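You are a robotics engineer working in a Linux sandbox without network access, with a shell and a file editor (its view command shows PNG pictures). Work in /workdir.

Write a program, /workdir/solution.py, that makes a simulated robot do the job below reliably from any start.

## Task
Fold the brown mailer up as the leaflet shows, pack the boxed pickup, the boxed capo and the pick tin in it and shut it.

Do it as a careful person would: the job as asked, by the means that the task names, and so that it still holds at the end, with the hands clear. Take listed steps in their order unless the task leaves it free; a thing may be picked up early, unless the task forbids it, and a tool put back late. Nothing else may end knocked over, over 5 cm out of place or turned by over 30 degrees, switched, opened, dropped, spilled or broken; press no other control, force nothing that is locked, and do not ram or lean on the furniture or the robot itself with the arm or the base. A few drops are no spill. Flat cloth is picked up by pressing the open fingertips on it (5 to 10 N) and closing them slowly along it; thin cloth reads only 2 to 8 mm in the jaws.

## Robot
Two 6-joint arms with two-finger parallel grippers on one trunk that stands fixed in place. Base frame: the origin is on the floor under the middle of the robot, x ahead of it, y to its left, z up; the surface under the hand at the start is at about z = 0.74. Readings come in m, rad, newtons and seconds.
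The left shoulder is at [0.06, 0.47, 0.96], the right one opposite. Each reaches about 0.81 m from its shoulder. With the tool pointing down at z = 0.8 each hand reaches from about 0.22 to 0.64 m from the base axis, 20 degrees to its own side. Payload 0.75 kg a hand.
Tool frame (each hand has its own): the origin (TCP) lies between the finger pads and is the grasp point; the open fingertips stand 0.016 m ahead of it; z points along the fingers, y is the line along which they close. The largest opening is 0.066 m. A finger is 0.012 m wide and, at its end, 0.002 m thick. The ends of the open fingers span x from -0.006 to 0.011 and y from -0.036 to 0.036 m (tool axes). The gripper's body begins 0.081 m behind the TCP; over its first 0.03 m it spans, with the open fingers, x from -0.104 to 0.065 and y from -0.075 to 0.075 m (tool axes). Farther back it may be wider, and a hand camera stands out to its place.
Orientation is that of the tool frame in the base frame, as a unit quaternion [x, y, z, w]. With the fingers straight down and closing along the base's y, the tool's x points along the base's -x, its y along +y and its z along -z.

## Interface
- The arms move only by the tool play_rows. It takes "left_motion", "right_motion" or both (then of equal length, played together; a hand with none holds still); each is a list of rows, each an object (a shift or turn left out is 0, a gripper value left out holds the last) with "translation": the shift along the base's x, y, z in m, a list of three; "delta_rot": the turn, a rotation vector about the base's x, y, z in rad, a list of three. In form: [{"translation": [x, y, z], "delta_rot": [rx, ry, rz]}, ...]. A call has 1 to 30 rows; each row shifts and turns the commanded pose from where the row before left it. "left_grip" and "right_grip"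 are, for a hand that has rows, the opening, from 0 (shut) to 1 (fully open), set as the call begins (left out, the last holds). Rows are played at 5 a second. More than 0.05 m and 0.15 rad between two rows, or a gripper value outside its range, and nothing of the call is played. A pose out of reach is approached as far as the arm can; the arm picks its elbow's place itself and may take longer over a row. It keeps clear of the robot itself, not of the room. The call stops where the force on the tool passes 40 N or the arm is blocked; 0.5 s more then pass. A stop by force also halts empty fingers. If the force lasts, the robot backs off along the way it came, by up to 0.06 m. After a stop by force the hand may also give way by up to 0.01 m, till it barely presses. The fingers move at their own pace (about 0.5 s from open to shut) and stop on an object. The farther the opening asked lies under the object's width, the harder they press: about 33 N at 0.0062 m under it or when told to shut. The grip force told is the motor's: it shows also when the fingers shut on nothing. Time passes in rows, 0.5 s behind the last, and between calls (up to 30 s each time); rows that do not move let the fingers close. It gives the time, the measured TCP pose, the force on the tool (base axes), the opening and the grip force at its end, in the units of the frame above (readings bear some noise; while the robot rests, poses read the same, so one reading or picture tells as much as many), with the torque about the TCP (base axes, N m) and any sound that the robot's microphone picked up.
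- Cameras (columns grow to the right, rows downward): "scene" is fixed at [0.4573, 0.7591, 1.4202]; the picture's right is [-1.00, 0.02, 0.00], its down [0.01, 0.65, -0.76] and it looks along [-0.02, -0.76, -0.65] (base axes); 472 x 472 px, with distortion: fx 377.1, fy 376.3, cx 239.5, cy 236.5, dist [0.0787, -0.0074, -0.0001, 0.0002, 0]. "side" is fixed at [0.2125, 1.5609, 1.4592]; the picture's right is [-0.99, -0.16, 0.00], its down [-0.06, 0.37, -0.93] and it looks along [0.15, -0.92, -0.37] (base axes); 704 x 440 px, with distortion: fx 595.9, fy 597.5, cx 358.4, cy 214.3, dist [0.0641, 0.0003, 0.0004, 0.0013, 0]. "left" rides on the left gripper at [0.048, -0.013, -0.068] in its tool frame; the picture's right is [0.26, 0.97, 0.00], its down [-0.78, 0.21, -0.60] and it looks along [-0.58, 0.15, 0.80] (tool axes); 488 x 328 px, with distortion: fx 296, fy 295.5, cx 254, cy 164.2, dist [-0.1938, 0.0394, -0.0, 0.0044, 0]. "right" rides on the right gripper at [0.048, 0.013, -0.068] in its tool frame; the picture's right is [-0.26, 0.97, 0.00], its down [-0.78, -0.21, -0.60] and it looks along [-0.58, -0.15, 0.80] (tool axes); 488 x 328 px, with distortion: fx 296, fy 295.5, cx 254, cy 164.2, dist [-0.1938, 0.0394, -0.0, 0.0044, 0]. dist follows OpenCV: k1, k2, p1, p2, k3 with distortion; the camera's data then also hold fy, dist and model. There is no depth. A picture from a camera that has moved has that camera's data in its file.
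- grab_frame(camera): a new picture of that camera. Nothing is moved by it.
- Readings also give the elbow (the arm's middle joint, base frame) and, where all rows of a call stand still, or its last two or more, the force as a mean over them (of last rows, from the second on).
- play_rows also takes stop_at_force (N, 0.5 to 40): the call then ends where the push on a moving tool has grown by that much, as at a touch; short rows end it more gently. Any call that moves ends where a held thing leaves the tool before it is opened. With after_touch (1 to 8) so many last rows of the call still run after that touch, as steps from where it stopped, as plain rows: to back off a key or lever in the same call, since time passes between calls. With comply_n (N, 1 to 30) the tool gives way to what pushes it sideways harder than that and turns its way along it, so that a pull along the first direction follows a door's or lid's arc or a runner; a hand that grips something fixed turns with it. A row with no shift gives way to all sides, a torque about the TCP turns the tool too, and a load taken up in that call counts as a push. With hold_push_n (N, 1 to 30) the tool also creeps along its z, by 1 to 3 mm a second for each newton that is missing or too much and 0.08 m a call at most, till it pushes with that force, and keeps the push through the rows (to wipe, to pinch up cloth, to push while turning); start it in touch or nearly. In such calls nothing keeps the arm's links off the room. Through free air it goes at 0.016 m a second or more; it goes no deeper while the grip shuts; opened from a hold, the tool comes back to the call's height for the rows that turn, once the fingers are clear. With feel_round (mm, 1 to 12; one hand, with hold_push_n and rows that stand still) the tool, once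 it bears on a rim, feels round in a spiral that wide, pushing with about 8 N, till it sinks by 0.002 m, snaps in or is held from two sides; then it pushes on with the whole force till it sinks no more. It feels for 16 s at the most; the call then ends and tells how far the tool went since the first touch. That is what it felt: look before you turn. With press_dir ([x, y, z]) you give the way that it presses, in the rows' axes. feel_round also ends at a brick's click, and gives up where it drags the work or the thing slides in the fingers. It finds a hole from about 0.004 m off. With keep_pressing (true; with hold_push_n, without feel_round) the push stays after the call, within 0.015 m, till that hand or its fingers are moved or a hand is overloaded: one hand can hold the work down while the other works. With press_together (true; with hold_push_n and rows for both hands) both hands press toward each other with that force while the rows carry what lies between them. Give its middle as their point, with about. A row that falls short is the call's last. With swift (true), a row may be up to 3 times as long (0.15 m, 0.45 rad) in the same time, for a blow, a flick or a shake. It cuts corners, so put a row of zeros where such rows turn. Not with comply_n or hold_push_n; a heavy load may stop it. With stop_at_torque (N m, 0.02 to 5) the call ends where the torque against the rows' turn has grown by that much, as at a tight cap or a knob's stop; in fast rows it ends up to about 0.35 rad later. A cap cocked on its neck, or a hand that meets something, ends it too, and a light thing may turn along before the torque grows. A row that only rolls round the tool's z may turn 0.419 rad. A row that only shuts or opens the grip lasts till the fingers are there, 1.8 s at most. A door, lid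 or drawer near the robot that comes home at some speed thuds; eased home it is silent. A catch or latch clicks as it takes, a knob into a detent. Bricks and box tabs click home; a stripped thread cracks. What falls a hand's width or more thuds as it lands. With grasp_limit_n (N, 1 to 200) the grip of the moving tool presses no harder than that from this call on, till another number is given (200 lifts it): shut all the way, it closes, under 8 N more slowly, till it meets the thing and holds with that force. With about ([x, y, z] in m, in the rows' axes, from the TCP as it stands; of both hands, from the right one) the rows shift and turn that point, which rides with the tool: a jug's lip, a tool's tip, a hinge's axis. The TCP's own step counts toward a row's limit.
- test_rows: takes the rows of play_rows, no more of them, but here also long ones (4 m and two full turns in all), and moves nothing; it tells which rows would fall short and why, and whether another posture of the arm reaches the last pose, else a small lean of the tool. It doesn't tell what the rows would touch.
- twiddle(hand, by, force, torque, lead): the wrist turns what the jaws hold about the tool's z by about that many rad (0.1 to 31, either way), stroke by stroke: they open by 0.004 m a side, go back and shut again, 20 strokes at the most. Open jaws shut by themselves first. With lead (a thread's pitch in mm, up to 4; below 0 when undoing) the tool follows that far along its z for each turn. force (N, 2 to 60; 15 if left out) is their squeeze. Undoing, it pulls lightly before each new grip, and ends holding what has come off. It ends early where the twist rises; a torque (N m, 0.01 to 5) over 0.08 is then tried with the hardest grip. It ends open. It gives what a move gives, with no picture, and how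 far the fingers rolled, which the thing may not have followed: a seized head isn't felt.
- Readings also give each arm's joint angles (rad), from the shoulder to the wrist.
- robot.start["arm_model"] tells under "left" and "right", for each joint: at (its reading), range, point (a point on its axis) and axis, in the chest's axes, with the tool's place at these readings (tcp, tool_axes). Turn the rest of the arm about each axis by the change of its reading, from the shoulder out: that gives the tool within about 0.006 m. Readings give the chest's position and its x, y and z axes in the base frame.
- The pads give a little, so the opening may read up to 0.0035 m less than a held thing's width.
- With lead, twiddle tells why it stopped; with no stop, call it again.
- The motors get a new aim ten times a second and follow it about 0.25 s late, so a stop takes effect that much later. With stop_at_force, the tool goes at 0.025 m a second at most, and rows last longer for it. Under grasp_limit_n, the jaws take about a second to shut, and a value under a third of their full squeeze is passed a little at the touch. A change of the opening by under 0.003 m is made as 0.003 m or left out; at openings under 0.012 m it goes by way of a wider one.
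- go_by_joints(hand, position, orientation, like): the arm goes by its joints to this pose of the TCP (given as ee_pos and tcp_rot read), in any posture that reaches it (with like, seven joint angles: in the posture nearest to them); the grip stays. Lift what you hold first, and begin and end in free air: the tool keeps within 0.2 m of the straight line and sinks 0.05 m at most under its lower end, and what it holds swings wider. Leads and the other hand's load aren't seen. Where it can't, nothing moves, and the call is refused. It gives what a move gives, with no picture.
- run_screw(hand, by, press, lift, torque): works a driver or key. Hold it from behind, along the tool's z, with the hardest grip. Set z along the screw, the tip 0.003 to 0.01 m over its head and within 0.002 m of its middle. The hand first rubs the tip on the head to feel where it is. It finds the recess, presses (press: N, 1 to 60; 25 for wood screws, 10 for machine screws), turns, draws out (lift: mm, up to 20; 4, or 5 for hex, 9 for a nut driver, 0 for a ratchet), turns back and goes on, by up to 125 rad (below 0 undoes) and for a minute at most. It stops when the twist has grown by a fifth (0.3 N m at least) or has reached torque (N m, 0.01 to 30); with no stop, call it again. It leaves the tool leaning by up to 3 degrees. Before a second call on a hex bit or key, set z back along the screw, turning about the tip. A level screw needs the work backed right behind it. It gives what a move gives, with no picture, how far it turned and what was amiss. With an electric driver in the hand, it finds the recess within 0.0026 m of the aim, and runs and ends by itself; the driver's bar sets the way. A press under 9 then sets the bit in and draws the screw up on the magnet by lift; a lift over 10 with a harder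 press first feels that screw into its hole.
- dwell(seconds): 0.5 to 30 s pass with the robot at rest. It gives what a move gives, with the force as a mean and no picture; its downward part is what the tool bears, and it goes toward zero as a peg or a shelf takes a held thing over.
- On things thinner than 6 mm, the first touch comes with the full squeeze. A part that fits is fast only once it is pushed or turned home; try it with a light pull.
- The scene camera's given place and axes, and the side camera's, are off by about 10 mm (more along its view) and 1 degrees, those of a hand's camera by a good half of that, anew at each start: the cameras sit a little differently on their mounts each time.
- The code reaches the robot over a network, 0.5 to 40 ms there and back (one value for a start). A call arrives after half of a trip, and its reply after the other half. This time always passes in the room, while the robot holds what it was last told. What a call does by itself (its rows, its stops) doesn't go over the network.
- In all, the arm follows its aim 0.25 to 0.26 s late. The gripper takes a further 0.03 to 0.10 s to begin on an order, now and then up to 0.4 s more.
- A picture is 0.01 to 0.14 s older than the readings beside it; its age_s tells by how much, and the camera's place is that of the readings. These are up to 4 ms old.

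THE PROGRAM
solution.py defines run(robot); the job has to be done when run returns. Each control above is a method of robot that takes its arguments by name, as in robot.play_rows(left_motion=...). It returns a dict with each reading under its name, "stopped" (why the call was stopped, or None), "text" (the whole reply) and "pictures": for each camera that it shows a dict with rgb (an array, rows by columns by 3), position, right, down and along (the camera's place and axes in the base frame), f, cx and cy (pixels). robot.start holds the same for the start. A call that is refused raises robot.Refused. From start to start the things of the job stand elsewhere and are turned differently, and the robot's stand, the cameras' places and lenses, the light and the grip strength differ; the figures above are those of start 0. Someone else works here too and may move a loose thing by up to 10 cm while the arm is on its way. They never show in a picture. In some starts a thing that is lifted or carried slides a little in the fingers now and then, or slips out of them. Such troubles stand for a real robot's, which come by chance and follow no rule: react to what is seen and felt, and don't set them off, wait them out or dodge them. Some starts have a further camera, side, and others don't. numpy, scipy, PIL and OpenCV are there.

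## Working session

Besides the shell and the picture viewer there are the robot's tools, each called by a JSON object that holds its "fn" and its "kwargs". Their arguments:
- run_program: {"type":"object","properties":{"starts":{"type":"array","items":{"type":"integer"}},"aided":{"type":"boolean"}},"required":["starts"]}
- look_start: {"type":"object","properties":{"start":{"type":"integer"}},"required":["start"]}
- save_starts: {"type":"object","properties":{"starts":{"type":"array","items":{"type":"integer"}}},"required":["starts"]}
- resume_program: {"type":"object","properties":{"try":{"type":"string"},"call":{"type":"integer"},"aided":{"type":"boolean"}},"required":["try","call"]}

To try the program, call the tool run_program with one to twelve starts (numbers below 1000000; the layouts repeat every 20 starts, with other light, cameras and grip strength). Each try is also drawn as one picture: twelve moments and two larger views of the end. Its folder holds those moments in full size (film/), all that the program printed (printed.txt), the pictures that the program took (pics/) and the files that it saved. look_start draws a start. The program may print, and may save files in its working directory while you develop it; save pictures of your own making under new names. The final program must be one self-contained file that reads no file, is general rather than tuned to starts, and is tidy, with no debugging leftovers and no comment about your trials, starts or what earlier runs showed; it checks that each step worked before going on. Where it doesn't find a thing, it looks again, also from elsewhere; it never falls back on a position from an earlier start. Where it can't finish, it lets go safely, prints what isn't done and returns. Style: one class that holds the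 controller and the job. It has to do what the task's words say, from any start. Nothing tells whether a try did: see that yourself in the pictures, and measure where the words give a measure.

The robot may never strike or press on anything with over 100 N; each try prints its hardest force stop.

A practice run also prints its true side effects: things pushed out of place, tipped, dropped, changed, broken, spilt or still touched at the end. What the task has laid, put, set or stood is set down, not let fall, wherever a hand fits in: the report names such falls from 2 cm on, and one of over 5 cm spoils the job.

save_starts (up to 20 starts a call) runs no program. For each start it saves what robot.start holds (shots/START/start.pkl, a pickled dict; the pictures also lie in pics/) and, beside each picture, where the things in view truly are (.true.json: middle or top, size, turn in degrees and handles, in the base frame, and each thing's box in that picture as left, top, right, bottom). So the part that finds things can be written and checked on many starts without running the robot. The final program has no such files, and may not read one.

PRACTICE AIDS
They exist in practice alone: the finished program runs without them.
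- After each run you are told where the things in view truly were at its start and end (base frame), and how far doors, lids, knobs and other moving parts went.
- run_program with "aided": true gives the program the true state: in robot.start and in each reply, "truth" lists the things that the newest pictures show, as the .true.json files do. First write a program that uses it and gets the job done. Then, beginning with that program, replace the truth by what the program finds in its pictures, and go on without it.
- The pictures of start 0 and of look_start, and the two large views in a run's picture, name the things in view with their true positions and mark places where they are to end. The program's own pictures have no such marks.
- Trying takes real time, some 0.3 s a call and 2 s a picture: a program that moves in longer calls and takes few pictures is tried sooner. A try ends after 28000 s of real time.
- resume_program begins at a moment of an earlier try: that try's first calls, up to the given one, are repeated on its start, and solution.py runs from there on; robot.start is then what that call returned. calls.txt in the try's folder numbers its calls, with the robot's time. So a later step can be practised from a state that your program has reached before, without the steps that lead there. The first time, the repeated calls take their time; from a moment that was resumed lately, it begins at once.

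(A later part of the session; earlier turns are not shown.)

```bash
cd /workdir; cat src/c_ops.py
```

```text
    # ---- holding and moving the mailer

    def touch_down(self, hand, pose, within=13):
        """Lower the hand past a pose until something holds it up; gives the pose where that is."""
        for depth in np.arange(-1, within, 1.3):
            before = self.tip(hand)[2, 3]
            self.move(hand, shift(-depth * UP) @ pose, step=3)
            above = self.tip(hand)[2, 3] - self.goal[hand][2, 3]
            if above > 1.5 and before - self.tip(hand)[2, 3] < 0.6:
                return shift(above * UP) @ self.goal[hand]
        raise Trouble(f'the {hand} hand touched nothing')

    def hold(self, hand, pose, force):
        """Press on the card with the shut fingertips."""
        self.travel(hand, shift(14 * UP) @ pose, grip=0)
        self.move(hand, self.touch_down(hand, shift(UP) @ pose, 20), push=-force * UP, least=3)

    def hold_floor(self, avoid):
        """Press the floor down with the right hand, from the side that leaves most room to some points."""
        ways = grid((0, -20, 0, 0, 0), (50, 30, 330, 45, 330), (25, 25, 30, 15, 30))
        poses = np.array([self.box @ hand_pose((x, y, CARD), *turns) for x, y, *turns in ways])
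        slack = self.slack('right', np.stack([poses, shift(40 * UP) @ poses], 1))
        ways, poses, slack = (part[slack > 0.02] for part in (ways, poses, slack))
        if not len(poses):
            raise Trouble('the right hand cannot reach the floor')
        room = cKDTree(avoid[avoid[:, 2] > TABLE + 12]).query(apply(poses, gripper_points(0)), distance_upper_bound=40)[0].min(1)
        self.hold('right', poses[np.argmax(np.minimum(room, 40) + 80 * np.minimum(slack, 0.2) - ways @ (0.05, -0.05, 0, 0.1, 0))], 10)

    def let_go(self, hand, grip=None, back=50):
        lift = 0 if hand in self.pinching else 8
        self.pinching.discard(hand)
        self.move(hand, shift(lift * UP) @ self.goal[hand], push=(0, 0, 0), grip=grip, least=2)
        self.move(hand, self.goal[hand] @ shift(0, 0, -back), step=15)

    def on_panel(self, panel, grip, folds=None):
        """The pose of a hand that has this grip on a panel, with some folds changed."""
        return self.box @ panel_poses({**self.folds, **(folds or {})})[panel] @ grip

    def pinch(self, hand, pose, wide=46, back=40):
        self.travel(hand, pose @ shift(0, 0, -back), grip=wide)
        self.move(hand, pose, step=10)
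        self.move(hand, grip=0, least=4)
        self.peek('pinch', hand)  #DEV
        if self.width(hand) < 0.8:
            raise Trouble(f'the {hand} hand missed the card')
        self.pinching.add(hand)

    def turn(self, hand, panel, fold, angle, step=7):
        """Change a fold with a hand that has pinched a panel."""
        grip = inverse(self.on_panel(panel, np.eye(4))) @ self.goal[hand]
        angles = np.linspace(self.folds[fold], angle, int(abs(angle - self.folds[fold]) / step) + 2)[1:]
        self.unsure.add(fold)
        self.move(hand, *(self.on_panel(panel, grip, {fold: a}) for a in angles), turn=7.5)
        self.folds[fold] = angle

    def slide(self, spot, pose_for):
        """Take the mailer to a spot with the hands that hold it."""
        start = spot_of(self.box)
        count = int(max(abs(spot - start) / (12, 12, 3))) + 1
        boxes = [on_table(*(start + part * (spot - start))) for part in np.arange(1, count + 1) / count]
        self.box = boxes[-1]
        self.move_hands({hand: [place(box) for box in boxes] for hand, place in pose_for.items()})

    def carry(self, hand, spot):
        grip = inverse(self.box) @ self.goal[hand]
        self.slide(spot, {hand: lambda box: box @ grip})

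    def easy_pose(self, hand, point):
        """A pose at a point that leans toward the hand's shoulder as much as its reach needs."""
        x, y, _ = self.shoulder[hand] - point
        bearing = np.degrees(np.arctan2(y, x))
        return hand_pose(point, bearing, np.clip((np.hypot(x, y) - 490) / 5, 0, 48), bearing)

    def drag(self, spot):
        """Move the flat blank with the fingertips of both hands; if the right cannot reach it, of the left alone."""
        boxes = on_table(*np.linspace(spot_of(self.box), spot, 3).T)
        for pair in DRAG_POINTS:
            points = {hand: (*point, CARD) for hand, point in zip(HANDS, pair)}
            if all(self.slack(hand, np.array([self.easy_pose(hand, apply(box, point)) for box in boxes])) > 0.02
                   for hand, point in points.items()):
                break
        else:
            points, spot = {'left': (0, 30, CARD)}, np.r_[spot[:2], spot_of(self.box)[2]]
        for hand, point in points.items():
            self.hold(hand, self.easy_pose(hand, apply(self.box, point)), 4)
            points[hand] = apply(inverse(self.box), self.goal[hand][:3, 3])
        self.slide(spot, {hand: lambda box, hand=hand: self.easy_pose(hand, apply(box, points[hand])) for hand in points})
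        for hand in points:
            self.let_go(hand)

    # ---- folding a panel up from the table

    def close_lightly(self, hand, pose, force):
        """Make a small move while the jaws close with a light force, and wait until they are still."""
        before = self.width(hand)
        self.move(hand, pose, step=2, grip=20, squeeze=force)
        while before - self.width(hand) > 0.6:
            before = self.width(hand)
            self.wait(0.5)

    def catch_edge(self, hand, finger, length, force, spring):
        """Bend a flat panel past its springy range by the friction of one fingertip, which the jaws keep on its edge."""
        tilt = 7
        for attempt, force in enumerate(np.add(force, (0, 1, 0.5, 1.5, 0))):
            outside = finger(0, length + 5, tilt, OPEN)
            self.travel(hand, shift(9 * UP) @ outside, height=15 if attempt else 90, grip=OPEN)
            self.box = shift(UP * (self.touch_down(hand, outside) - outside)[2, 3]) @ self.box
            low = finger(0, length, tilt, OPEN)
            for rise in np.arange(-1.5, 4.5, 0.8):
                self.close_lightly(hand, shift(rise * UP) @ low, force)
            width, lift = self.width(hand), 0
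            off = self.goal[hand] @ inverse(finger(3, length, tilt, width))
            for angle in np.arange(5.5, spring + 24, 2.5):
                self.close_lightly(hand, shift(lift * UP) @ off @ finger(angle, length, tilt + max(0, angle - 20) / 3, width), force)
                lift = 0.6 * (self.goal[hand] - self.tip(hand))[2, 3] + 0.4 * lift
                self.line.append(f'{angle:.0f}:{self.now.get(self.watch, 0):.0f}/{self.width(hand):.0f}/{self.reading[hand + "_gripper_force"]:.0f}')  #DEV
                if self.width(hand) < 24:
                    break
            self.move(hand, grip=OPEN, least=2)
            self.move(hand, finger(angle, length + 10, 15, OPEN), finger(10, length + 10, 15, OPEN), step=10)
            self.peek('caught', hand)  #DEV
            if angle > spring + 14:
                return
        raise Trouble('the edge did not come up')

    def finger_at(self, panel, along, camera):
        """A function that puts the outer finger at an angle and a radius from a flat panel's crease."""
        _, point, way, _ = PANELS[panel]
        frame = shift(*np.add(point, along), 0) @ spin(UP, np.degrees(np.arctan2(way[1], way[0])))
        self.watch = panel  #DEV

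        def finger(angle, radius, tilt, width=36):
            place = spin(Y, -angle) @ shift(radius, 0, 0) @ spin(Y, angle + tilt)
            return self.box @ frame @ place @ shift(-width / 2, 0, 0) @ hand_pose((0, 0, 0), camera)

        return finger

    def push_over(self, hand, finger, length, top, tilt, lean, seconds, first=8):
        """Push a panel up from its raised edge and over to a top angle, so that it comes to rest upright."""
        self.move(hand, *(finger(angle, length, tilt) @ shift(0, 0, np.interp(angle, (8, 25, 66), (7, 13, 21)))
                          for angle in np.linspace(first, 90 - tilt, 8)), step=2.5)
        self.peek('up', hand)  #DEV
        sweep = [finger(angle, length - 21, np.interp(angle, (90, 125), (tilt, lean))) for angle in np.linspace(95 - tilt, top - 4, 10)]
        self.move(hand, *sweep, step=7)
        self.peek('top', hand)  #DEV
        self.wait(seconds)
        self.move(hand, *sweep[::-1], shift(30 * UP) @ finger(65, length - 5, 24), step=12)
        self.peek('free', hand)  #DEV

    def fold_flat(self, hand, panel, along, length, camera, top, lean, seconds, force):
        finger = self.finger_at(panel, along, camera)
        tilt, first = 8 if 'top' in panel else 24, max(self.folds[panel] - 25, 0)
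        self.unsure.add(panel)
        if self.folds[panel] < 10:
            self.catch_edge(hand, finger, length, force, 28 if 'top' in panel else 11)
            self.move(hand, finger(5, length + 20, tilt), grip=36, step=8)
        else:
            self.travel(hand, finger(first + 5, length + 20, tilt), grip=36)
        self.move(hand, finger(first + 1.5, length + 5, tilt), step=4)
        self.push_over(hand, finger, length, top, tilt, lean, seconds, first + 8)
        self.folds[panel] = 96 if 'top' in panel else 91

    # ---- folding what stands

    def swing(self, hand, panel, grip, top, seconds, folds=None, rest=85):
        """Pinch a panel and fold it to a top angle, so that it comes to rest square."""
        self.pinch(hand, self.on_panel(panel, grip), wide=40)
        self.folds.update(folds or {})
        self.turn(hand, panel, panel, top)
        self.peek('top', hand)  #DEV
        self.wait(seconds)
        self.turn(hand, panel, panel, rest)
        self.let_go(hand, 25)
        self.peek('free', hand)  #DEV

    def raise_outer(self, hand, slant=45):
        side = SIDE[hand]
        grip = grip_at(216 * side, 8, 90 + 90 * side, side) @ spin(Y, -slant)
        top = self.folds[hand + ' top']

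        def pose(outer, undo):
            return self.on_panel(hand + ' inner', grip, {hand + ' outer': outer, hand + ' top': top - undo})

        self.pinch(hand, pose(0, 0))
        self.unsure |= {hand + ' outer', hand + ' top'}
        self.move(hand, *(pose(73 * part, 62 * part) for part in np.linspace(0.1, 1, 10)), push=-side * self.box[:3, 0])
        self.peek('raised', hand)  #DEV
        self.wait(5)
        self.move(hand, *(pose(73 - 31 * part, 62 - 37 * part) for part in np.linspace(0.2, 1, 5)), push=(0, 0, 0))
        self.let_go(hand, 40)
        self.folds[hand + ' outer'] = 38

    def straddle(self, hand, slant, angle, tilt, radius, width):
        """Open jaws over a side wall, of which the outer finger bears on the wall."""
        side = SIDE[hand]
        wall = self.box @ shift(0, 2.2 * slant - 64, 0) @ spin(UP, 90 - 90 * side) @ shift(103.2, 0, CARD / 2) @ spin(Y, -angle)
        touch = 69.2 if angle + tilt < 90 else radius
        return (wall @ shift(touch, 0, -CARD / 2) @ spin(Y, angle + tilt) @ shift(-width / 2, 0, radius - touch)
                @ hand_pose((0, 0, 0), -90 * side) @ spin(Y, -slant))

    def roll(self, hand, slant):
        first = self.folds[hand + ' outer']
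        entry = self.straddle(hand, slant, first - 6, 55, 58, OPEN)
        self.travel(hand, entry @ shift(0, 0, -45), grip=OPEN)
        self.move(hand, entry, step=8)
        self.unsure |= {hand + ' outer', hand + ' top'}
        self.peek('straddle', hand)  #DEV
        self.move(hand, *(self.straddle(hand, slant, angle, np.interp(angle, (55, 90), (55, 42)), 55, OPEN)
                          for angle in np.linspace(first, 90, 10)), step=6, push=-2 * SIDE[hand] * self.box[:3, 0])
        self.peek('upright', hand)  #DEV
        for tilt, radius, width in ((22, 55, OPEN), (10, 55, 56), (3, 48, 48), (3, 38, 42), (3, 33, 32), (0, 31, 22)):
            self.move(hand, self.straddle(hand, slant, 90, tilt, radius, width), grip=width, step=4, turn=4)
        self.peek('rolled', hand)  #DEV
        self.latch(hand, self.straddle(hand, slant, 90, 0, 30, 14))
        self.folds.update({hand + ' outer': 90, hand + ' top': 90, hand + ' inner': 90})
        self.unsure -= {hand + ' outer', hand + ' top'}

    def latch(self, hand, pose):
        """Squeeze the inner wall home in pulses, for its tabs drag on the floor; then wipe it down until they click."""
        self.clicks = 0
        rocked = spin(self.box[:3, 1], 7 * SIDE[hand], pose[:3, 3]) @ pose
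        for _ in range(10):
            self.move(hand, pose, grip=0, least=3, push=(0, 0, 0))
            self.peek('shut', hand)  #DEV
            if self.width(hand) < 9.5:
                break
            if self.width(hand) > 14:
                self.move(hand, rocked, turn=3)
                self.peek('rock', hand)  #DEV
            self.move(hand, grip=0, squeeze=5, least=3)
            self.move(hand, pose, turn=3)
            self.peek('light', hand)  #DEV
        else:
            raise Trouble('the inner wall did not come home')
        self.move(hand, grip=0, squeeze=5, least=4)
        height = self.tip(hand)[2, 3]
        for force in np.arange(4, 18, 1.5):
            self.move(hand, push=-force * UP, least=2)
            self.peek(f'f{force}', hand)  #DEV
            if height - self.tip(hand)[2, 3] > (5 if self.clicks else 12):
                break
        self.move(hand, push=(0, 0, 0), least=2)
        self.move(hand, grip=0, least=2)
        self.pinching.add(hand)
        self.peek('latched', hand)  #DEV

    def hold_wall(self, hand):
        self.pinch(hand, self.straddle(hand, 33, 90, 0, 42, 10), wide=44, back=55)

    def hold_front(self, hand, x, slant):
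        bearing = 90 - 90 * SIDE[hand]
        self.pinch(hand, self.box @ hand_pose((x * SIDE[hand], -60, 50), bearing, slant, bearing), wide=30, back=32)

    # ---- packing

    def goods_grip(self, item, width):
        """A slanted grip across a thing that lies at a pose, rolled only as far as the arm's reach makes necessary."""
        grips = {(camera, roll): item @ shift(0, 0, max(7, 3 + (width / 2 + 4) * abs(cos_sin(roll)[1]))) @ spin(X, roll)
                 @ hand_pose((0, 0, 0), camera, PACK_SLANT, camera + 180) for camera in (0, 180) for roll in range(-24, 25, 6)}
        slacks = {key: self.slack('right', np.array([grip, shift(35 * UP) @ grip])) for key, grip in grips.items()}
        return grips[max(grips, key=lambda key: min(slacks[key], 0.04) + slacks[key] / 1000 - abs(key[1]) / 5000)]

    def pick(self, name, item, size):
        grip = self.goods_grip(item, size[1])
        self.travel('right', shift(40 * UP) @ grip, grip=OPEN)
        view = self.snap('right')
        if self.share_of(view, cv2.dilate(self.tinted(view, *GOODS[name][1]), np.ones((21, 21))),
                         apply(item, (BLOCK * size)[BLOCK[:, 2] > 0])) < 0.6:
            raise Trouble(f'the {name} is no longer there')
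        rolled = abs(grip[2, 1]) > 0.15
        self.move('right', grip, step=8, grip=min(OPEN, size[1] + 12) if rolled else None)
        low = self.touch_down('right', shift(-3 * UP) @ grip, 20)
        if (low - grip)[2, 3] > 4:
            raise Trouble(f'something is in the way beside the {name}')
        self.move('right', shift((0 if rolled else 4.5) * UP) @ low)
        self.move('right', grip=0, squeeze=14, least=6)
        self.pinching.add('right')
        self.picked_at = low
        self.move('right', shift(25 * UP) @ grip, step=8)
        self.peek('picked', 'right')  #DEV
        self.check_held(name, size)

    def check_held(self, name, size):
        if abs(self.width('right') - size[1]) > 6:
            raise Trouble(f'the {name} is not in the hand')

    def set_down(self, pose):
        """Lower what the right hand holds until it stands, and leave it there."""
        self.move('right', shift(6 * UP) @ pose, step=10)
        self.move('right', self.touch_down('right', pose))
        self.pinching.discard('right')
        self.picked_at = None
        self.move('right', grip=min(self.width('right') + 8, OPEN), least=2)
        self.peek('placed', 'right')  #DEV
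        self.move('right', shift(85 * UP) @ self.goal['right'], step=12)

    def place(self, name, size):
        x = GOODS[name][2]
        grip = shift(x, 2, CARD + 7) @ spin(Y, -x / 7) @ hand_pose((0, 0, 0), 90, PACK_SLANT, -90)
        self.travel('right', shift(85 * UP) @ self.box @ grip, height=115)
        self.check_held(name, size)
        self.look('left')
        self.park('left')
        if not self.lies_at(PACK_SPOT, (25, 25, 8)):
            raise Trouble('the mailer has moved')
        self.move('right', shift(85 * UP) @ self.box @ grip, step=10)
        self.check_held(name, size)
        self.peek('over', 'right')  #DEV
        self.set_down(self.box @ grip)

    # ---- shutting

    def wing_pusher(self, hand, angle, slant=28):
        """Open jaws beside the standing lid, of which the front finger bears on a wing."""
        side = SIDE[hand]
        point = apply(panel_poses({**self.folds, hand + ' wing': angle})[hand + ' wing'], (140 * side, 192, -1))
        return self.box @ hand_pose(point + (0, OPEN / 2, 0), 90 - 90 * side, 90 - slant, 90 - 90 * side)

    def fold_wing(self, hand):
        """Push a wing round with one finger, then squeeze it toward the lid, so that it comes to rest just past square."""
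        sweep = [self.wing_pusher(hand, angle) for angle in np.linspace(-25, 120, 14)]
        self.travel(hand, sweep[0], height=170, grip=OPEN)
        self.unsure.add(hand + ' wing')
        self.move(hand, *sweep[1:], step=6)
        self.peek('swept', hand)  #DEV
        for width, deeper in ((44, 7), (26, 12), (14, 15)):
            self.move(hand, shift(-deeper * SIDE[hand] * self.box[:3, 0]) @ sweep[-1], grip=width, step=3)
        self.peek('top', hand)  #DEV
        self.wait(8)
        self.move(hand, *sweep[:7:-1], sweep[8] @ shift(0, 0, -45), grip=OPEN, step=8)
        self.folds[hand + ' wing'] = 95
        self.peek('free', hand)  #DEV

    def over_lid(self, point, tilt, finger, width):
        """Jaws across the lid's front crease, with the front (-1) or the rear (1) fingertip at a point."""
        return (self.box @ shift(point) @ spin(X, tilt) @ shift(0, -finger * width / 2, 0)
                @ hand_pose((0, 0, 0), 180, SHUT_SLANT, 180))

    def lid_points(self, lid, tuck):
        poses = panel_poses({**self.folds, 'lid': lid, 'tuck': tuck})
        return apply(poses['tuck'], (-15, 289, 0)), apply(poses['lid'], (-15, 211, 0))

    def shut(self, hand):
        """Bow the lid by its tuck flap, squeeze the flap in behind the front wall, and press the lid home."""
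        rest = self.folds['tuck']
        self.travel(hand, self.over_lid(self.lid_points(0, rest - 20)[0], 0, -1, 62), height=250, grip=62)
        self.unsure |= {'lid', 'tuck'}
        for lid, tuck, width in ((0, rest, 62), (5, 82, 62), (10, 99, 56), (18, 103, 46), (30, 108, 46), (42, 111, 46), (55, 112, 46), (68, 112, 46)):
            tilt = max(0, lid + tuck / 2 - 90)
            self.move(hand, self.over_lid(self.lid_points(lid, tuck)[0], tilt, -1, width), grip=width, step=4, turn=4)
            self.folds.update(lid=lid, tuck=tuck)
            self.peek(f'{lid},{tuck},{width:.0f}', hand)  #DEV
        for lid, tilt in ((70, 12), (80, 8), (91, 5)):
            self.move(hand, self.over_lid(self.lid_points(lid, 90)[1], tilt, 1, OPEN), grip=OPEN, step=4, turn=4)
            self.peek(f'{lid}', hand)  #DEV
        self.folds.update(lid=90, tuck=90)
        self.unsure.discard('tuck')
        self.move(hand, push=-8 * UP, least=4)
        self.peek('pressed', hand)  #DEV
        self.wait(15)
        self.let_go(hand)
        self.peek('free', hand, 'side')  #DEV
```

```bash
cd /workdir; cat src/b_arm.py
```

```text
class MailerPacker:
    """The controller of both arms, and the job."""

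    def __init__(self, robot):
        self.robot = robot
        self.reading = robot.start
        self.shoulder, self.links, self.limits = {}, {}, {}
        for hand in HANDS:
            self.read_arm_model(hand, robot.start['arm_model'][hand])
        self.mount = {hand: inverse(self.read_pose(hand)) @ camera_of(robot.start['pictures'][hand]) for hand in HANDS}
        self.errors = {hand: np.zeros(12) for hand in HANDS}
        self.push = {hand: np.zeros(3) for hand in HANDS}
        self.sent, self.goal, self.aim, self.lag = {}, {}, {}, {}
        self.pinching, self.unsure, self.clicks, self.picked_at = set(), set(), 0, None
        self.blind = {hand: 1.0 * (brightness_of(robot.start['pictures'][hand]['rgb']) < 0.42) for hand in HANDS}
        self.table_tint = np.zeros(2)
        self.random = np.random.default_rng(0)
        self.box = on_table(*FLAT_SPOT)
        self.folds = dict.fromkeys(PANELS, 0.0)

    # ---- kinematics

    def read_arm_model(self, hand, model):
        chest = np.array(self.reading['chest position']) * 1000
        points = np.array(model['point']) * 1000 + chest
        tcp = np.array(model['tcp']) * 1000 + chest
        self.shoulder[hand] = points[1]
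        self.links[hand] = np.linalg.norm([points[3] - points[1], points[5] - points[3], tcp - points[5]], axis=1)
        tool = Rotation.from_matrix(np.transpose(model['tool_axes'])).as_matrix()
        zero = self.joints(hand, pose_of(tool, tcp) @ TCP_TO_TIP) - np.delete(model['at'], 2)
        self.limits[hand] = np.delete(model['range'], 2, axis=0) + (zero * [0, 1, 1, 0, 0, 0])[:, None]

    def joints(self, hand, pose):
        """The joint angles for poses of the fingertips; the elbow's is negative out of reach."""
        upper, fore, tool = self.links[hand]
        wrist = (pose @ inverse(TCP_TO_TIP))[..., :3, 3] - tool * pose[..., :3, 2] - self.shoulder[hand]
        far = np.linalg.norm(wrist, axis=-1)
        bend = np.arccos(np.clip((far ** 2 - upper ** 2 - fore ** 2) / (2 * upper * fore), -1, 1))
        waist = np.arctan2(wrist[..., 1], wrist[..., 0])
        dip = -np.arcsin(wrist[..., 2] / far) - np.arctan2(fore * np.sin(bend), upper + fore * np.cos(bend))
        forearm = spin(UP, np.degrees(waist)) @ spin(Y, np.degrees(dip + bend))
        m = np.swapaxes(forearm[..., :3, :3], -1, -2) @ pose[..., :3, :3] @ WRIST_TO_TOOL.T
        return np.stack([waist, dip, bend - np.maximum(0, far - upper - fore) / 100,
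                         np.arctan2(m[..., 1, 0], -m[..., 2, 0]), np.arccos(np.clip(m[..., 0, 0], -1, 1)),
                         np.arctan2(m[..., 0, 1], m[..., 0, 2])], -1)

    def chain(self, hand, joints):
        """The pose of the fingertips, and each joint's axis and place."""
        rot, place, axes, places = np.eye(3), self.shoulder[hand], [], []
        upper, fore, tool = self.links[hand]
        for axis, angle, length in zip((UP, Y, Y, X, Y, X), joints, (0, upper, fore, 0, 0, tool)):
            axes.append(rot @ axis)
            places.append(place)
            rot = rot @ cv2.Rodrigues(axis * angle)[0]
            place = place + length * rot[:, 0]
        return pose_of(rot @ WRIST_TO_TOOL, place) @ TCP_TO_TIP, np.array(axes), np.array(places)

    def slack(self, hand, poses):
        """How much room (about in rad) a run of poses leaves to the arm's limits and to its platform."""
        q = self.joints(hand, poses)
        q[..., 5] = np.unwrap(q[..., 5], axis=-1)
        low, high = self.limits[hand].T
        corners = apply(poses, GRIPPER_CORNERS)
        platform = np.maximum(corners[..., 0] - PLATFORM_EDGE, corners[..., 2] - PLATFORM_TOP).min(-1)
        return np.min([high[1] - q[..., 1], (q[..., 2] - 0.25) / 2, high[2] - q[..., 2], 2.4 - abs(q[..., 3]),
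                       high[4] - q[..., 4], q[..., 4] - 0.1, high[5] - abs(q[..., 5]), (platform - 12) / 200],
                      axis=(0, -1))

    # ---- readings

    def read_pose(self, hand):
        rot = Rotation.from_quat(self.reading[hand + '_tcp_rot']).as_matrix()
        return pose_of(rot, np.array(self.reading[hand + '_ee_pos']) * 1000) @ TCP_TO_TIP

    def read_joints(self, hand):
        return self.joints(hand, self.read_pose(hand))

    def tip(self, hand):
        """Where the fingertips truly are."""
        return self.chain(hand, self.read_joints(hand) + self.errors[hand][:6])[0]

    def width(self, hand):
        return self.reading[hand + '_gripper_width'] * 1000

    def call(self, control, **arguments):
        reply = getattr(self.robot, control)(**arguments)
        if 'left_ee_pos' in reply:
            self.reading = reply
        self.clicks += reply['text'].count('click')
        return reply

    def wait(self, seconds):
        self.call('dwell', seconds=seconds)

    # ---- motion

    def give(self, hand, joints):
        """Each joint's sag, the band in which its friction holds it, and its lever on the fingertips."""
        pose, axes, places = self.chain(hand, joints)
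        weight = np.cross(axes, pose[:3, 3] - 116 * pose[:3, 2] - places)[:, 2]
        band = JOINT_FRICTION + SHOULDER_FRICTION * abs(weight) * np.eye(6)[1]
        return weight * JOINT_SAG, band, np.cross(axes, pose[:3, 3] - places)

    def resume(self, hand, sent=None):
        """Take up control of a hand from where it stands; after a stop, the robot has aimed it to stay there."""
        joints = self.read_joints(hand)
        sag, band, _ = self.give(hand, joints)
        sent = self.chain(hand, joints + sag)[0] if sent is None else sent
        self.sent[hand], self.goal[hand], self.aim[hand] = sent, self.tip(hand), joints
        self.push[hand] = np.zeros(3)
        self.lag[hand] = np.clip((self.joints(hand, sent) - joints - sag) / band, -1, 1)

    def order(self, hand, pose, push):
        """The pose to send, so that the soft arm comes to a pose and pushes there with a force."""
        joints = self.joints(hand, pose) - self.errors[hand][:6]
        sag, band, levers = self.give(hand, joints)
        aim = joints + levers @ push / JOINT_STIFFNESS
        self.lag[hand] = np.clip(self.lag[hand] + (aim - self.aim[hand]) / 0.0012, -1, 1)
        self.goal[hand], self.aim[hand], self.push[hand] = pose, aim, push
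        return self.chain(hand, aim + sag + band * self.lag[hand])[0]

    def rows_to(self, hand, pose, count):
        a, b = self.sent[hand] @ inverse(TCP_TO_TIP), pose @ inverse(TCP_TO_TIP)
        self.sent[hand] = pose
        return [{'translation': ((b - a)[:3, 3] / count / 1000).tolist(),
                 'delta_rot': (turn_between(a, b) / count).tolist()}] * count

    def steps_between(self, a, b, step, turn):
        return int(np.ceil(max(np.linalg.norm((b - a)[:3, 3]) / step,
                               np.degrees(np.linalg.norm(turn_between(a, b))) / turn, 1e-6)))

    def move_hands(self, ways, step=25, turn=6, push=None, grip=None, squeeze=None, least=1):
        """Lead one hand or both through poses, of which each has as many; a push grows along the first leg."""
        plan = [{hand: (self.goal[hand], self.push[hand]) for hand in ways}]
        for leg in zip(*ways.values()):
            begin = plan[-1]
            count = max(least, *(self.steps_between(begin[hand][0], pose, step, turn) for hand, pose in zip(ways, leg)))
            for part in np.arange(1, count + 1) / count:
                plan.append({})
                for hand, pose in zip(ways, leg):
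                    start, force = begin[hand]
                    pose = blend(start, pose, part)
                    if self.slack(hand, pose[None]) < BEYOND_REACH:
                        raise Trouble(f'the {hand} hand cannot reach {pose[:3, 3].round()}')
                    plan[-1][hand] = pose, force if push is None else force + part * (np.asarray(push, float) - force)
        jaws = {} if grip is None else {'grasp_limit_n': squeeze or 200, **{hand + '_grip': grip / OPEN for hand in ways}}
        self.play(plan[1:], jaws)

    def play(self, plan, jaws, tries=4):
        """Play a list of poses and pushes. Card that only brushes past the jaws does not end it."""
        rows, places = {hand: [] for hand in plan[0]}, []
        for place, targets in enumerate(plan):
            orders = {hand: self.order(hand, *target) for hand, target in targets.items()}
            split = max(self.steps_between(self.sent[hand], pose, 46, 8.4) for hand, pose in orders.items())
            places += [place] * split
            for hand, pose in orders.items():
                rows[hand] += self.rows_to(hand, pose, split)
        for first in range(0, len(places), 30):
            motions = {hand + '_motion': rows[hand][first:first + 30] for hand in rows}
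            stopped = self.call('play_rows', **motions, **jaws)['stopped']
            if stopped:
                pressing = {hand: (self.goal[hand], self.push[hand]) for hand in HANDS if hand not in rows and self.push[hand].any()}
                for hand in HANDS:
                    self.resume(hand)
                row = re.search(r'row (\d+).*left the tool', stopped)
                if not row or not tries or self.pinching & set(rows):
                    raise Trouble(f'the arm was stopped: {stopped}')
                for hand, (pose, push) in pressing.items():
                    self.move(hand, pose, push=push, least=2)
                return self.play(plan[places[min(first + int(row[1]), len(places)) - 1]:], jaws, tries - 1)

    def move(self, hand, *way, **how):
        self.move_hands({hand: way or [self.goal[hand]]}, **how)

    def go_home(self, hand):
        pose = hand_pose((330, -300 * SIDE[hand], 950), 180)
        tcp = pose @ inverse(TCP_TO_TIP)
        self.call('go_by_joints', hand=hand, position=(tcp[:3, 3] / 1000).tolist(),
                  orientation=Rotation.from_matrix(tcp[:3, :3]).as_quat().tolist())
        self.resume(hand, pose)

    def raised(self, hand, pose, height):
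        """A pose over the given one that the arm can take, leaning more toward its shoulder if it must."""
        high = shift(UP * max(0, TABLE + height - pose[2, 3])) @ pose
        axis = np.cross(UP, self.shoulder[hand] - high[:3, 3])
        tries = np.array([spin(axis, angle, high[:3, 3]) @ high for angle in (0, 5, -5, 10, -10, 15, 20, 30, 40)])
        return tries[np.argmax(np.minimum(self.slack(hand, tries[:, None]), 0.06))]

    def route(self, hand, a, b, end):
        """Poses from here to an end by way of two others, turning the wrist the way that its joints allow."""
        qa, qb = self.joints(hand, a), self.joints(hand, b)
        count = max(int(abs(qb - qa).max() / 0.12) + 1, self.steps_between(a, b, 40, 90))
        across = [self.raised(hand, pose_of(self.chain(hand, qa + part * (qb - qa))[0][:3, :3], blend(a, b, part)[:3, 3]), 0)
                  for part in np.arange(1, count + 1) / count]
        return np.array([blend(self.goal[hand], a, part) for part in (0, 0.3, 0.6, 1)] + across
                        + [blend(b, end, part) for part in (0.4, 0.7, 1)])

    def arm_points(self, hand, pose, width):
        """Points spread over a gripper at a pose, and over its forearm."""
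        _, _, places = self.chain(hand, self.joints(hand, pose))
        forearm = np.linspace(places[2], places[4], 20)[:, None] + 28 * np.vstack([np.eye(3), -np.eye(3)])
        return np.vstack([apply(pose, gripper_points(width)), forearm.reshape(-1, 3)])

    def card_points(self, **folds):
        poses = panel_poses({**self.folds, **folds})
        return np.vstack([apply(self.box @ poses[name], points) for name, points in PANEL_POINTS.items()])

    def obstacles(self, hand):
        """The standing panels of the mailer, and the other arm."""
        card, other = self.card_points(), OTHER[hand]
        return cKDTree(np.vstack([card[card[:, 2] > TABLE + 12], self.arm_points(other, self.goal[other], self.width(other))]))

    def crowding(self, hand, poses, obstacles, width):
        """How much nearer to things and to the arm's limits a route comes than its two ends make necessary."""
        points = apply(poses, gripper_points(width))
        room = np.minimum(obstacles.query(points, distance_upper_bound=CLEARANCE)[0].min(1), CLEARANCE)
        room = np.minimum(room, points[:, :len(GRIPPER_BODY), 2].min(1) - TABLE)
        gone = np.cumsum(np.r_[0, np.linalg.norm(np.diff(points[:, 0], axis=0), axis=1)]) / 4
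        short = 0
        for have, enough in ((room, CLEARANCE), (self.slack(hand, poses[:, None]) * 250, 12)):
            need = np.minimum(np.minimum(have[0] + gone, have[-1] + gone[-1] - gone), enough)
            short += (np.maximum(need - have - 2, 0) ** 2).sum()
        return short

    def travel(self, hand, pose, height=110, grip=None):
        """Go up, across and down to a pose, by a way round the mailer and the other hand."""
        corners = self.raised(hand, self.goal[hand], height), self.raised(hand, pose, height)
        obstacles, width = self.obstacles(hand), max(self.width(hand), grip or 0)
        random, detour, least = np.random.default_rng(0), np.zeros((2, 6)), np.inf
        trial = detour
        for _ in range(160):
            trial[:, 2] = np.maximum(trial[:, 2], 0)
            poses = self.route(hand, *(pose_of(Rotation.from_rotvec(by[3:] / 200).as_matrix() @ corner[:3, :3], corner[:3, 3] + by[:3])
                                       for corner, by in zip(corners, trial)), pose)
            crowding = self.crowding(hand, poses, obstacles, width)
            if crowding + (trial ** 2).sum() / 2000 < least:
                least, detour, way = crowding + (trial ** 2).sum() / 2000, trial, poses
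                if crowding < 4:
                    break
            trial = detour + random.normal(0, random.choice((12, 30)), (2, 6)) * (random.random((2, 6)) < 0.5)
        self.move(hand, *way[1:-3], step=40, turn=7.5, push=(0, 0, 0))
        self.move(hand, pose, step=30, grip=grip)

    def park(self, hand):
        y = max(330, self.box[1, 3] + 270) if hand == 'left' else -280
        self.travel(hand, hand_pose((350, y, 930), 180), height=150)
```

```bash
cd /workdir; cat src/b2_see.py
```

```text
    # ---- fitting the mailer's shape to pictures

    def view_from(self, hand, pose, picture):
        """A picture of a hand's camera, with all that is needed to fit the mailer to it."""
        other = OTHER[hand]
        return dict(picture, hand=hand, joints=self.joints(hand, pose), key=object(),
                    arm=self.arm_points(other, self.tip(other), self.width(other)))

    def snap(self, hand):
        self.wait(0.5)
        picture = self.call('grab_frame', camera=hand)['pictures'][hand]
        view = self.view_from(hand, camera_of(picture) @ inverse(self.mount[hand]), picture)
        dark = brightness_of(view['rgb']) < 0.42
        self.blind[hand] += 0.25 * (dark - self.blind[hand])
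        view['fingers'] = cv2.dilate(np.uint8(dark & (self.blind[hand] > 0.75)), np.ones((5, 5))) > 0
        view['warmth'] = np.where(view['fingers'], np.nan, warmth_of(view['rgb']))
        return view

    def camera(self, view, errors, shake=np.zeros(6)):
        """Where a camera truly was, given its arm's errors: six of the joints and six of the mount."""
        hand = view['hand']
        return self.chain(hand, view['joints'] + errors[:6])[0] @ self.mount[hand] @ nudge(errors[6:] + shake)

    def belief(self):
        """All that is taken to be known, in the form that the fits work on."""
        return {'spot': spot_of(self.box), **{hand: self.errors[hand].copy() for hand in HANDS},
                **{panel: np.array([float(angle)]) for panel, angle in self.folds.items()}}

    def believe(self, state):
        self.box = on_table(*state['spot'])
        self.folds = {panel: state[panel][0] for panel in PANELS}

    def seen_panels(self, view, state):
        """The poses of all panels, and last of the fingertips, in a camera's axes."""
        hand = view['hand']
        camera = self.camera(view, state[hand], state.get(view['key'], np.zeros(6)))
        panels = inverse(camera) @ on_table(*state['spot']) @ stacked_poses(tuple(state[panel][0] for panel in PANELS))
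        return np.vstack([panels, inverse(self.mount[hand] @ nudge(state[hand][6:]))[None]])

    def outline(self, view, state):
        """The edge points that a view should show: panel, place on it, pixel and outward direction in the picture."""
        poses = self.seen_panels(view, state)
        if 'arm' in view:
            panels, points, along, out = skyline(poses)
        else:
            panels, points, along, out = finger_edges()
            along, out = along @ poses[-1, :3, :3].T, out @ poses[-1, :3, :3].T
        rays = placed(poses, panels, points)
        pixels = project(view, rays)
        normals = unit((project(view, rays + along) - pixels)[:, ::-1] * (1, -1) + 1e-9)
        normals *= np.sign((normals * (project(view, rays + out) - pixels)).sum(1))[:, None]
        keep = np.flatnonzero(in_frame(view, pixels) & (rays[:, 2] > 30))
        if 'arm' in view:
            keep = keep[unhidden(rays[keep], apply(inverse(self.camera(view, state[view['hand']])), view['arm']))]
        return panels[keep], points[keep], pixels[keep], normals[keep]

    def slopes(self, view, state, spreads, panels, points, pixels, normals):
        """How far each edge point moves outward in the picture when an unknown changes by its spread."""
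        columns = []
        for name, spread in spreads.items():
            for change in np.diag(spread) / 100:
                moved = pixels
                if name in (view['hand'], view['key'], 'spot', *PANELS):
                    changed = {**state, name: state.get(name, 0) + change}
                    moved = project(view, placed(self.seen_panels(view, changed), panels, points))
                columns.append(((moved - pixels) * normals).sum(1) * 100)
        return np.array(columns).T

    def fit(self, views, state, spreads, reaches=(24, 14, 8, 5, 4), shake=1):
        """Change the unknowns, each within about its spread, until the edges match the pictures."""
        spreads = {**spreads, **{view['key']: shake * CAMERA_SHAKE for view in views}}
        state = {**{view['key']: np.zeros(6) for view in views}, **state}
        usual = {name: state[name] * (name in ('spot', *PANELS)) for name in spreads}
        scale, ends = np.concatenate(list(spreads.values())), np.cumsum([len(spread) for spread in spreads.values()])
        change = np.concatenate([state[name] - usual[name] for name in spreads]) / scale
        for reach in reaches:
            slopes, gaps = [], []
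            for view in views:
                outline = self.outline(view, state)
                gap, _ = find_edges(view['warmth'], *outline[2:], reach)
                slopes.append(self.slopes(view, state, spreads, *(part[~np.isnan(gap)] for part in outline)))
                gaps.append(gap[~np.isnan(gap)])
            slopes, gaps, step = np.vstack(slopes), np.concatenate(gaps), np.zeros(len(scale))
            for width in np.geomspace(reach, max(reach / 5, 0.8), 6):
                weights = 1 / (1 + ((gaps - slopes @ step) / width) ** 2) ** 2 / (EDGE_NOISE ** 2 + width ** 2)
                knowledge = slopes.T @ (slopes * weights[:, None]) + np.eye(len(scale))
                step = np.linalg.solve(knowledge, slopes.T @ (weights * gaps) - change)
            change += step
            state.update({name: usual[name] + part for name, part in zip(spreads, np.split(change * scale, ends))})
        doubt = np.sqrt(np.diag(np.linalg.inv(knowledge))) * scale
        return state, dict(zip(spreads, np.split(doubt, ends)))

    def on_bare_table(self, view, state, panels, points):
        """Which edge points have the middle of the table behind them."""
        camera = self.camera(view, state[view['hand']])
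        rays = placed(self.seen_panels(view, state), panels, points) @ camera[:3, :3].T
        behind = camera[:2, 3] + rays[:, :2] * (camera[2, 3] - TABLE) / np.maximum(-rays[:, 2:], 1)
        return ((behind > BARE_TABLE[0]) & (behind < BARE_TABLE[1])).all(1)

    def agreement(self, views, state, panel=None, within=2.5):
        """For each edge point that can be seen, of the mailer or of one panel, whether the picture has an edge there."""
        agreed = []
        for view in views:
            panels, points, pixels, normals = self.outline(view, state)
            gap, seen = find_edges(view['warmth'], pixels, normals, int(within) + 1)
            seen &= (abs(gap) < within) | self.on_bare_table(view, state, panels, points)
            agreed += list((abs(gap) < within)[seen & (np.isin(panels, BRANCHES[panel]) if panel else True)])
        return np.array(agreed, float)

    def search(self, view, state):
        """The three spots near the believed one at which the mailer's skyline would best part card from table."""
        poses = self.seen_panels(view, state)
        panels, points, _, out = (part[::3] for part in skyline(poses))
        eye, scores = inverse(self.camera(view, state[view['hand']])), []
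        pairs = apply(inverse(eye @ on_table(*state['spot'])), np.vstack([placed(poses, panels, points) + far * out for far in (-11, 11)]))
        spots = state['spot'] + grid(-SEARCH_SPAN, SEARCH_SPAN, np.array([12, 12, 3.5]))
        for some in np.array_split(spots, 60):
            inside, outside = np.split(sample(view['warmth'], project(view, apply(eye @ on_table(*some.T), pairs))), 2, axis=1)
            scores.append(np.nansum(np.clip(inside - outside, -0.07, 0.07) - 0.015, axis=1))
        scores = np.concatenate(scores)
        for _ in range(3):
            best = spots[scores.argmax()]
            scores[(abs(spots - best) < (30, 30, 10)).all(1)] = -np.inf
            yield best

    def scan(self, views, state, panel):
        """The state with the angle for one fold that suits the pictures best."""
        states = [{**state, panel: np.array([angle])} for angle in np.arange(-20.0, 150, 4)]
        return max(states, key=lambda state: (self.agreement(views, state, within=4) - 0.5).sum())

    def recognise(self, views, spreads, unsure=(), shake=1):
        """The state that explains some views, and its doubts; None if there is none."""
        belief = self.belief()
        for spot in itertools.chain([belief['spot']], self.search(views[-1], belief)):
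            state, doubt = self.fit(views, {**belief, 'spot': spot}, spreads, shake=shake)
            for panel in unsure:
                if not mostly(self.agreement(views, state, panel), 6):
                    state, doubt = self.fit(views, self.scan(views, state, panel), spreads, (8, 5, 4))
            if all(mostly(self.agreement([view], state), 30) for view in views):
                return state, doubt
        return None

    # ---- looking

    def would_tell(self, view, state, spreads):
        """What a view would tell about some unknowns, in units of their spreads, and from how many edge points."""
        outline = panels, points, pixels, _ = self.outline(view, state)
        good = (sample(self.blind[view['hand']], pixels) < 0.5) & self.on_bare_table(view, state, panels, points)
        slopes = self.slopes(view, state, {**spreads, view['key']: 2 * CAMERA_SHAKE}, *(part[good] for part in outline))
        told = slopes.T @ slopes / (2 * EDGE_NOISE) ** 2
        return told[:-6, :-6] - told[:-6, -6:] @ np.linalg.solve(told[-6:, -6:] + np.eye(6), told[-6:, :-6]), good.sum()

    def vantages(self, hand, targets, distances, steepest=48):
        """Free poses, drawn by chance, from which a hand's camera looks down at one of some points."""
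        obstacles = self.obstacles(hand)
        for _ in range(3000):
            bearing, toward = self.random.uniform(0, 360, 2)
            pose = hand_pose((0, 0, 0), bearing, self.random.uniform(0, 55), toward)
            camera = pose @ self.mount[hand]
            if -camera[2, 2] < cos_sin(steepest)[1]:
                continue
            pose[:3, 3] = self.random.choice(targets) - apply(camera, (0, 0, self.random.uniform(*distances)))
            points = apply(pose, gripper_points(OPEN))
            if (points[:, 2].min() > TABLE + 70 and (points[:, :2] @ FREE_SPACE[:, :2].T < FREE_SPACE[:, 2]).all()
                    and (pose @ self.mount[hand])[0, 3] > PLATFORM_EDGE + 35 and self.slack(hand, pose[None]) > 0.1
                    and obstacles.query(self.arm_points(hand, pose, OPEN), distance_upper_bound=45)[0].min() > 40):
                yield pose

    def view(self, hand, spreads, wanted, views, far=False):
        """Take the picture that adds most to what some views tell about the wanted unknowns."""
        state = self.belief()
        known = sum((self.would_tell(view, state, spreads)[0] for view in views), np.eye(sum(map(len, spreads.values()))))
        weights = np.concatenate([np.full(len(spread), (name in wanted) / len(spread)) for name, spread in spreads.items()])
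        card = self.card_points()

        def worth(pose):
            view = self.view_from(hand, pose, self.robot.start['pictures'][hand])
            view['joints'] -= self.errors[hand][:6]
            told, count = self.would_tell(view, state, spreads)
            doubts = np.diag(np.linalg.inv(known + told))
            way = abs(view['joints'] - self.read_joints(hand)) @ (1, 1, 1, 0.4, 0.4, 0.3)
            return (1.5 if far else 0.7) * np.log(1 + min(count, 300 if far else 130)) - weights @ np.log(doubts) - way / 5

        poses = list(itertools.islice(self.vantages(hand, (card + card.mean(0)) / 2, (340, 470) if far else (210, 380)), 40))
        if not poses:
            raise Trouble(f'the {hand} hand has no room to look from')
        self.travel(hand, max(poses, key=worth), grip=OPEN)
        return self.snap(hand)

    def look(self, hand):
        """Find where the mailer lies and how its panels stand; those that were worked on may stand at any angle."""
        views, lost, unsure = [], False, [panel for panel in PANELS if panel in self.unsure]
        for _ in range(6):
            spreads = {'spot': np.array([8, 8, 3.0])}
            spreads.update({panel: np.array([12.0 if panel in unsure else 5.0]) for panel in self.raised_panels(unsure)})
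            view = self.view(hand, spreads, ('spot', *unsure), views, lost)
            for some in ([views + [view]] if views else []) + [[view]]:
                found = self.recognise(some, spreads, unsure)
                self.noted(some, found, unsure)  #DEV
                lost = not found
                if found:
                    views, (state, doubt) = some, found
                    self.believe(state)
                    if (doubt['spot'] < (2.2, 2.2, 1)).all() and all(
                            doubt[panel] < 4 and mostly(self.agreement(views, state, panel), 5) for panel in unsure):
                        return self.unsure.clear()
                    break
        if not views:
            raise Trouble('the mailer is not to be seen')
        self.unsure.clear()

    def raised_panels(self, unsure):
        """The panels that are folded or may be, and those that hang on them."""
        numbers = {number for panel, angle in self.folds.items() if abs(angle) > 4 or panel in unsure for number in BRANCHES[panel]}
        return [panel for number, panel in enumerate(PANELS) if number in numbers and 'inner' not in panel]

    def calibrate(self, count):
        """Learn the errors of the arms and their cameras from many views of the flat blank."""
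        spreads = {'spot': np.array([20, 20, 6.0]), **dict.fromkeys(HANDS, ARM_ERRORS)}
        for _ in range(3):
            views, fingers = [], []
            for hand in HANDS:
                own = []
                for _ in range(count + 5):
                    view = self.view(hand, spreads, [hand], views + own, far=not own)
                    found = self.recognise([view], {'spot': spreads['spot']}, shake=12)
                    self.noted([view], found)  #DEV
                    if found:
                        view['floor'] = self.seen_panels(view, found[0])[0]
                        own.append(view)
                        self.believe(found[0])
                    if len(own) == count:
                        break
                else:
                    raise Trouble('the blank is not to be seen')
                views += own
                fingers.append(dict(own[0], key=object(), warmth=-0.2 * np.median([brightness_of(view['rgb']) for view in own], 0)))
                del fingers[-1]['arm']
                self.park(hand)
            if self.reconcile(views, fingers, spreads):
                return
        raise Trouble('the views of the blank do not agree')

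    def reconcile(self, views, fingers, spreads):
        """Fit the arms' errors to views that each have been fitted alone; tells whether all of them then agree."""
        state = self.belief()
        for view in views:
            off = inverse(self.camera(view, state[view['hand']] * (np.arange(12) < 6))) @ self.box @ inverse(view['floor'])
            state[view['key']] = np.r_[off[:3, 3], turn_between(np.eye(4), off)] - state[view['hand']][6:]
        state, _ = self.fit(views, state, spreads, (6, 8, 5))
        state, doubt = self.fit(views + fingers, state, spreads, (12, 8, 5, 3))
        shakes = [np.linalg.norm(state[view['key']] / CAMERA_SHAKE) for view in views]
        self.calibrated(views, fingers, state, doubt, shakes)  #DEV
        if max(shakes) > 9 or not all(mostly(self.agreement([view], state), 20) for view in views):
            return False
        self.believe(state)
        self.table_tint = np.nanmedian([self.tint_around(view, state) for view in views if view['hand'] == 'right'], 0)
        for hand in HANDS:
            self.errors[hand] = state[hand]
            self.resume(hand, self.sent[hand])
        return True

    def tint_around(self, view, state):
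        _, _, pixels, normals = self.outline(view, state)
        return [np.nanmedian(sample(layer + 0 * view['warmth'], pixels + 8 * normals)) for layer in np.moveaxis(tint_of(view['rgb']), -1, 0)]

    # ---- seeing the goods

    def tinted(self, view, tint, within):
        """The pixels of the right camera's picture that have a tint."""
        off = np.linalg.norm(tint_of(view['rgb']) - self.table_tint - tint, axis=-1)
        return cv2.medianBlur(np.uint8((off < within) & ~view['fingers']), 3)

    def pixels_of(self, view, points):
        return project(view, apply(inverse(self.camera(view, self.errors[view['hand']])), points))

    def share_of(self, view, mask, points):
        """The share of those points that a view can show which lie in a mask."""
        pixels = self.pixels_of(view, points)
        shown = sample(1.0 * view['fingers'], pixels) < 0.5
        return (sample(1.0 * mask, pixels[shown]) > 0.5).sum() / max(shown.sum(), 1)

    def fit_block(self, view, hull, size):
        """The pose of a block that best fills a convex outline in a picture, and how many mm the outline is off."""
        camera = self.camera(view, self.errors['right'])
        lens = np.array([[view['f'], 0, view['cx']], [0, view['fy'], view['cy']], [0, 0, 1]])
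        rays = np.c_[cv2.undistortPoints(hull.astype(float), lens, view['dist'])[:, 0], np.ones(len(hull))] @ camera[:3, :3].T
        eye, top = camera[:3, 3], TABLE + BOARD + size[2]
        ways = np.array(cos_sin(np.arange(0, 360, 10)))

        def reach(rays):
            """How far what lies along some rays extends each way, at the height of the block's top."""
            return ((eye[:2] + rays[:, :2] * (eye[2] - top) / np.maximum(-rays[:, 2:], 0.01)) @ ways).max(0)

        def gaps(spot):
            gaps = reach(apply(shift(BOARD * UP) @ on_table(*spot), BLOCK * size) - eye) - seen
            return gaps - np.clip(gaps.mean(), -2, 4)

        seen = reach(rays)
        middle = ways @ seen / 18
        best = least_squares(gaps, min(((*middle, yaw) for yaw in range(0, 180, 15)), key=lambda spot: gaps(spot).std()), loss='soft_l1')
        return shift(BOARD * UP) @ on_table(*best.x), abs(best.fun).mean()

    def good_in(self, view, name, tolerance):
        """The pose and the size of one of the goods, which may also lie on its side, if a view shows it."""
        (length, width, height), (tint, within), _ = GOODS[name]
        mask, found = self.tinted(view, tint, within), []
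        for hull in hulls_of(mask):
            for size, handicap in (((length, width, height), 0), ((length, height, width), 1.2)):
                pose, off = self.fit_block(view, hull, size)
                around = apply(pose, (BLOCK * np.add(size, (44, 44, 0)))[(BLOCK[:, 2] > 0) & (abs(BLOCK[:, :2]).max(1) > 0.4)])
                if off + handicap < tolerance and np.hypot(*pose[:2, 3]) < 800 and self.share_of(view, mask, around) < 0.2:
                    found.append((off + handicap, pose, size))
        self.noted_good(view, name, found)  #DEV
        return min(found, key=lambda one: one[0])[1:] if found else None

    def peer(self, points, distances):
        """Take a steep picture with the right camera that shows as many of some points as can be."""
        card, picture = self.box @ stacked_poses(tuple(self.folds.values())), self.robot.start['pictures']['right']

        def worth(pose):
            eye = inverse(pose @ self.mount['right'] @ nudge(self.errors['right'][6:]))
            rays = apply(eye, points)
            hidden = cv2.dilate(self.blind['right'], np.ones((25, 25)))
            shown = (sample(hidden, project(picture, rays)) < 0.5) & in_frame(picture, project(picture, rays), 20)
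            way = abs(self.joints('right', pose) - self.read_joints('right')) @ (1, 1, 1, 0.4, 0.4, 0.3)
            return 20 * (shown & ~on_card(eye @ card, rays, 0.98)).mean() - 2 * eye[2, 2] - way / 2

        middle = points.mean(0) + self.random.normal(0, 25, (50, 3))
        poses = list(itertools.islice(self.vantages('right', middle, distances, 55), 60))
        if not poses:
            raise Trouble('the right hand has no room to look from')
        self.travel('right', max(poses, key=worth), grip=OPEN)
        return self.snap('right')

    def find_good(self, name, last=None):
        """Look for one of the goods from near where it was last seen, else all over the table."""
        areas = iter(GOODS_AREAS)
        for _ in range(12):
            if last:
                last, before = self.good_in(self.peer(apply(last[0], BLOCK * np.add(last[1], (20, 20, 0))), (180, 250)), name, 3.2), last
                if last and np.linalg.norm((last[0] - before[0])[:3, 3]) < 25:
                    return last
            elif area := next(areas, None):
                last = self.good_in(self.peer(apply(on_table(*area, 0), BLOCK * (200, 200, 0)), (300, 430)), name, 6)
        raise Trouble(f'the {name} is not to be seen')
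```

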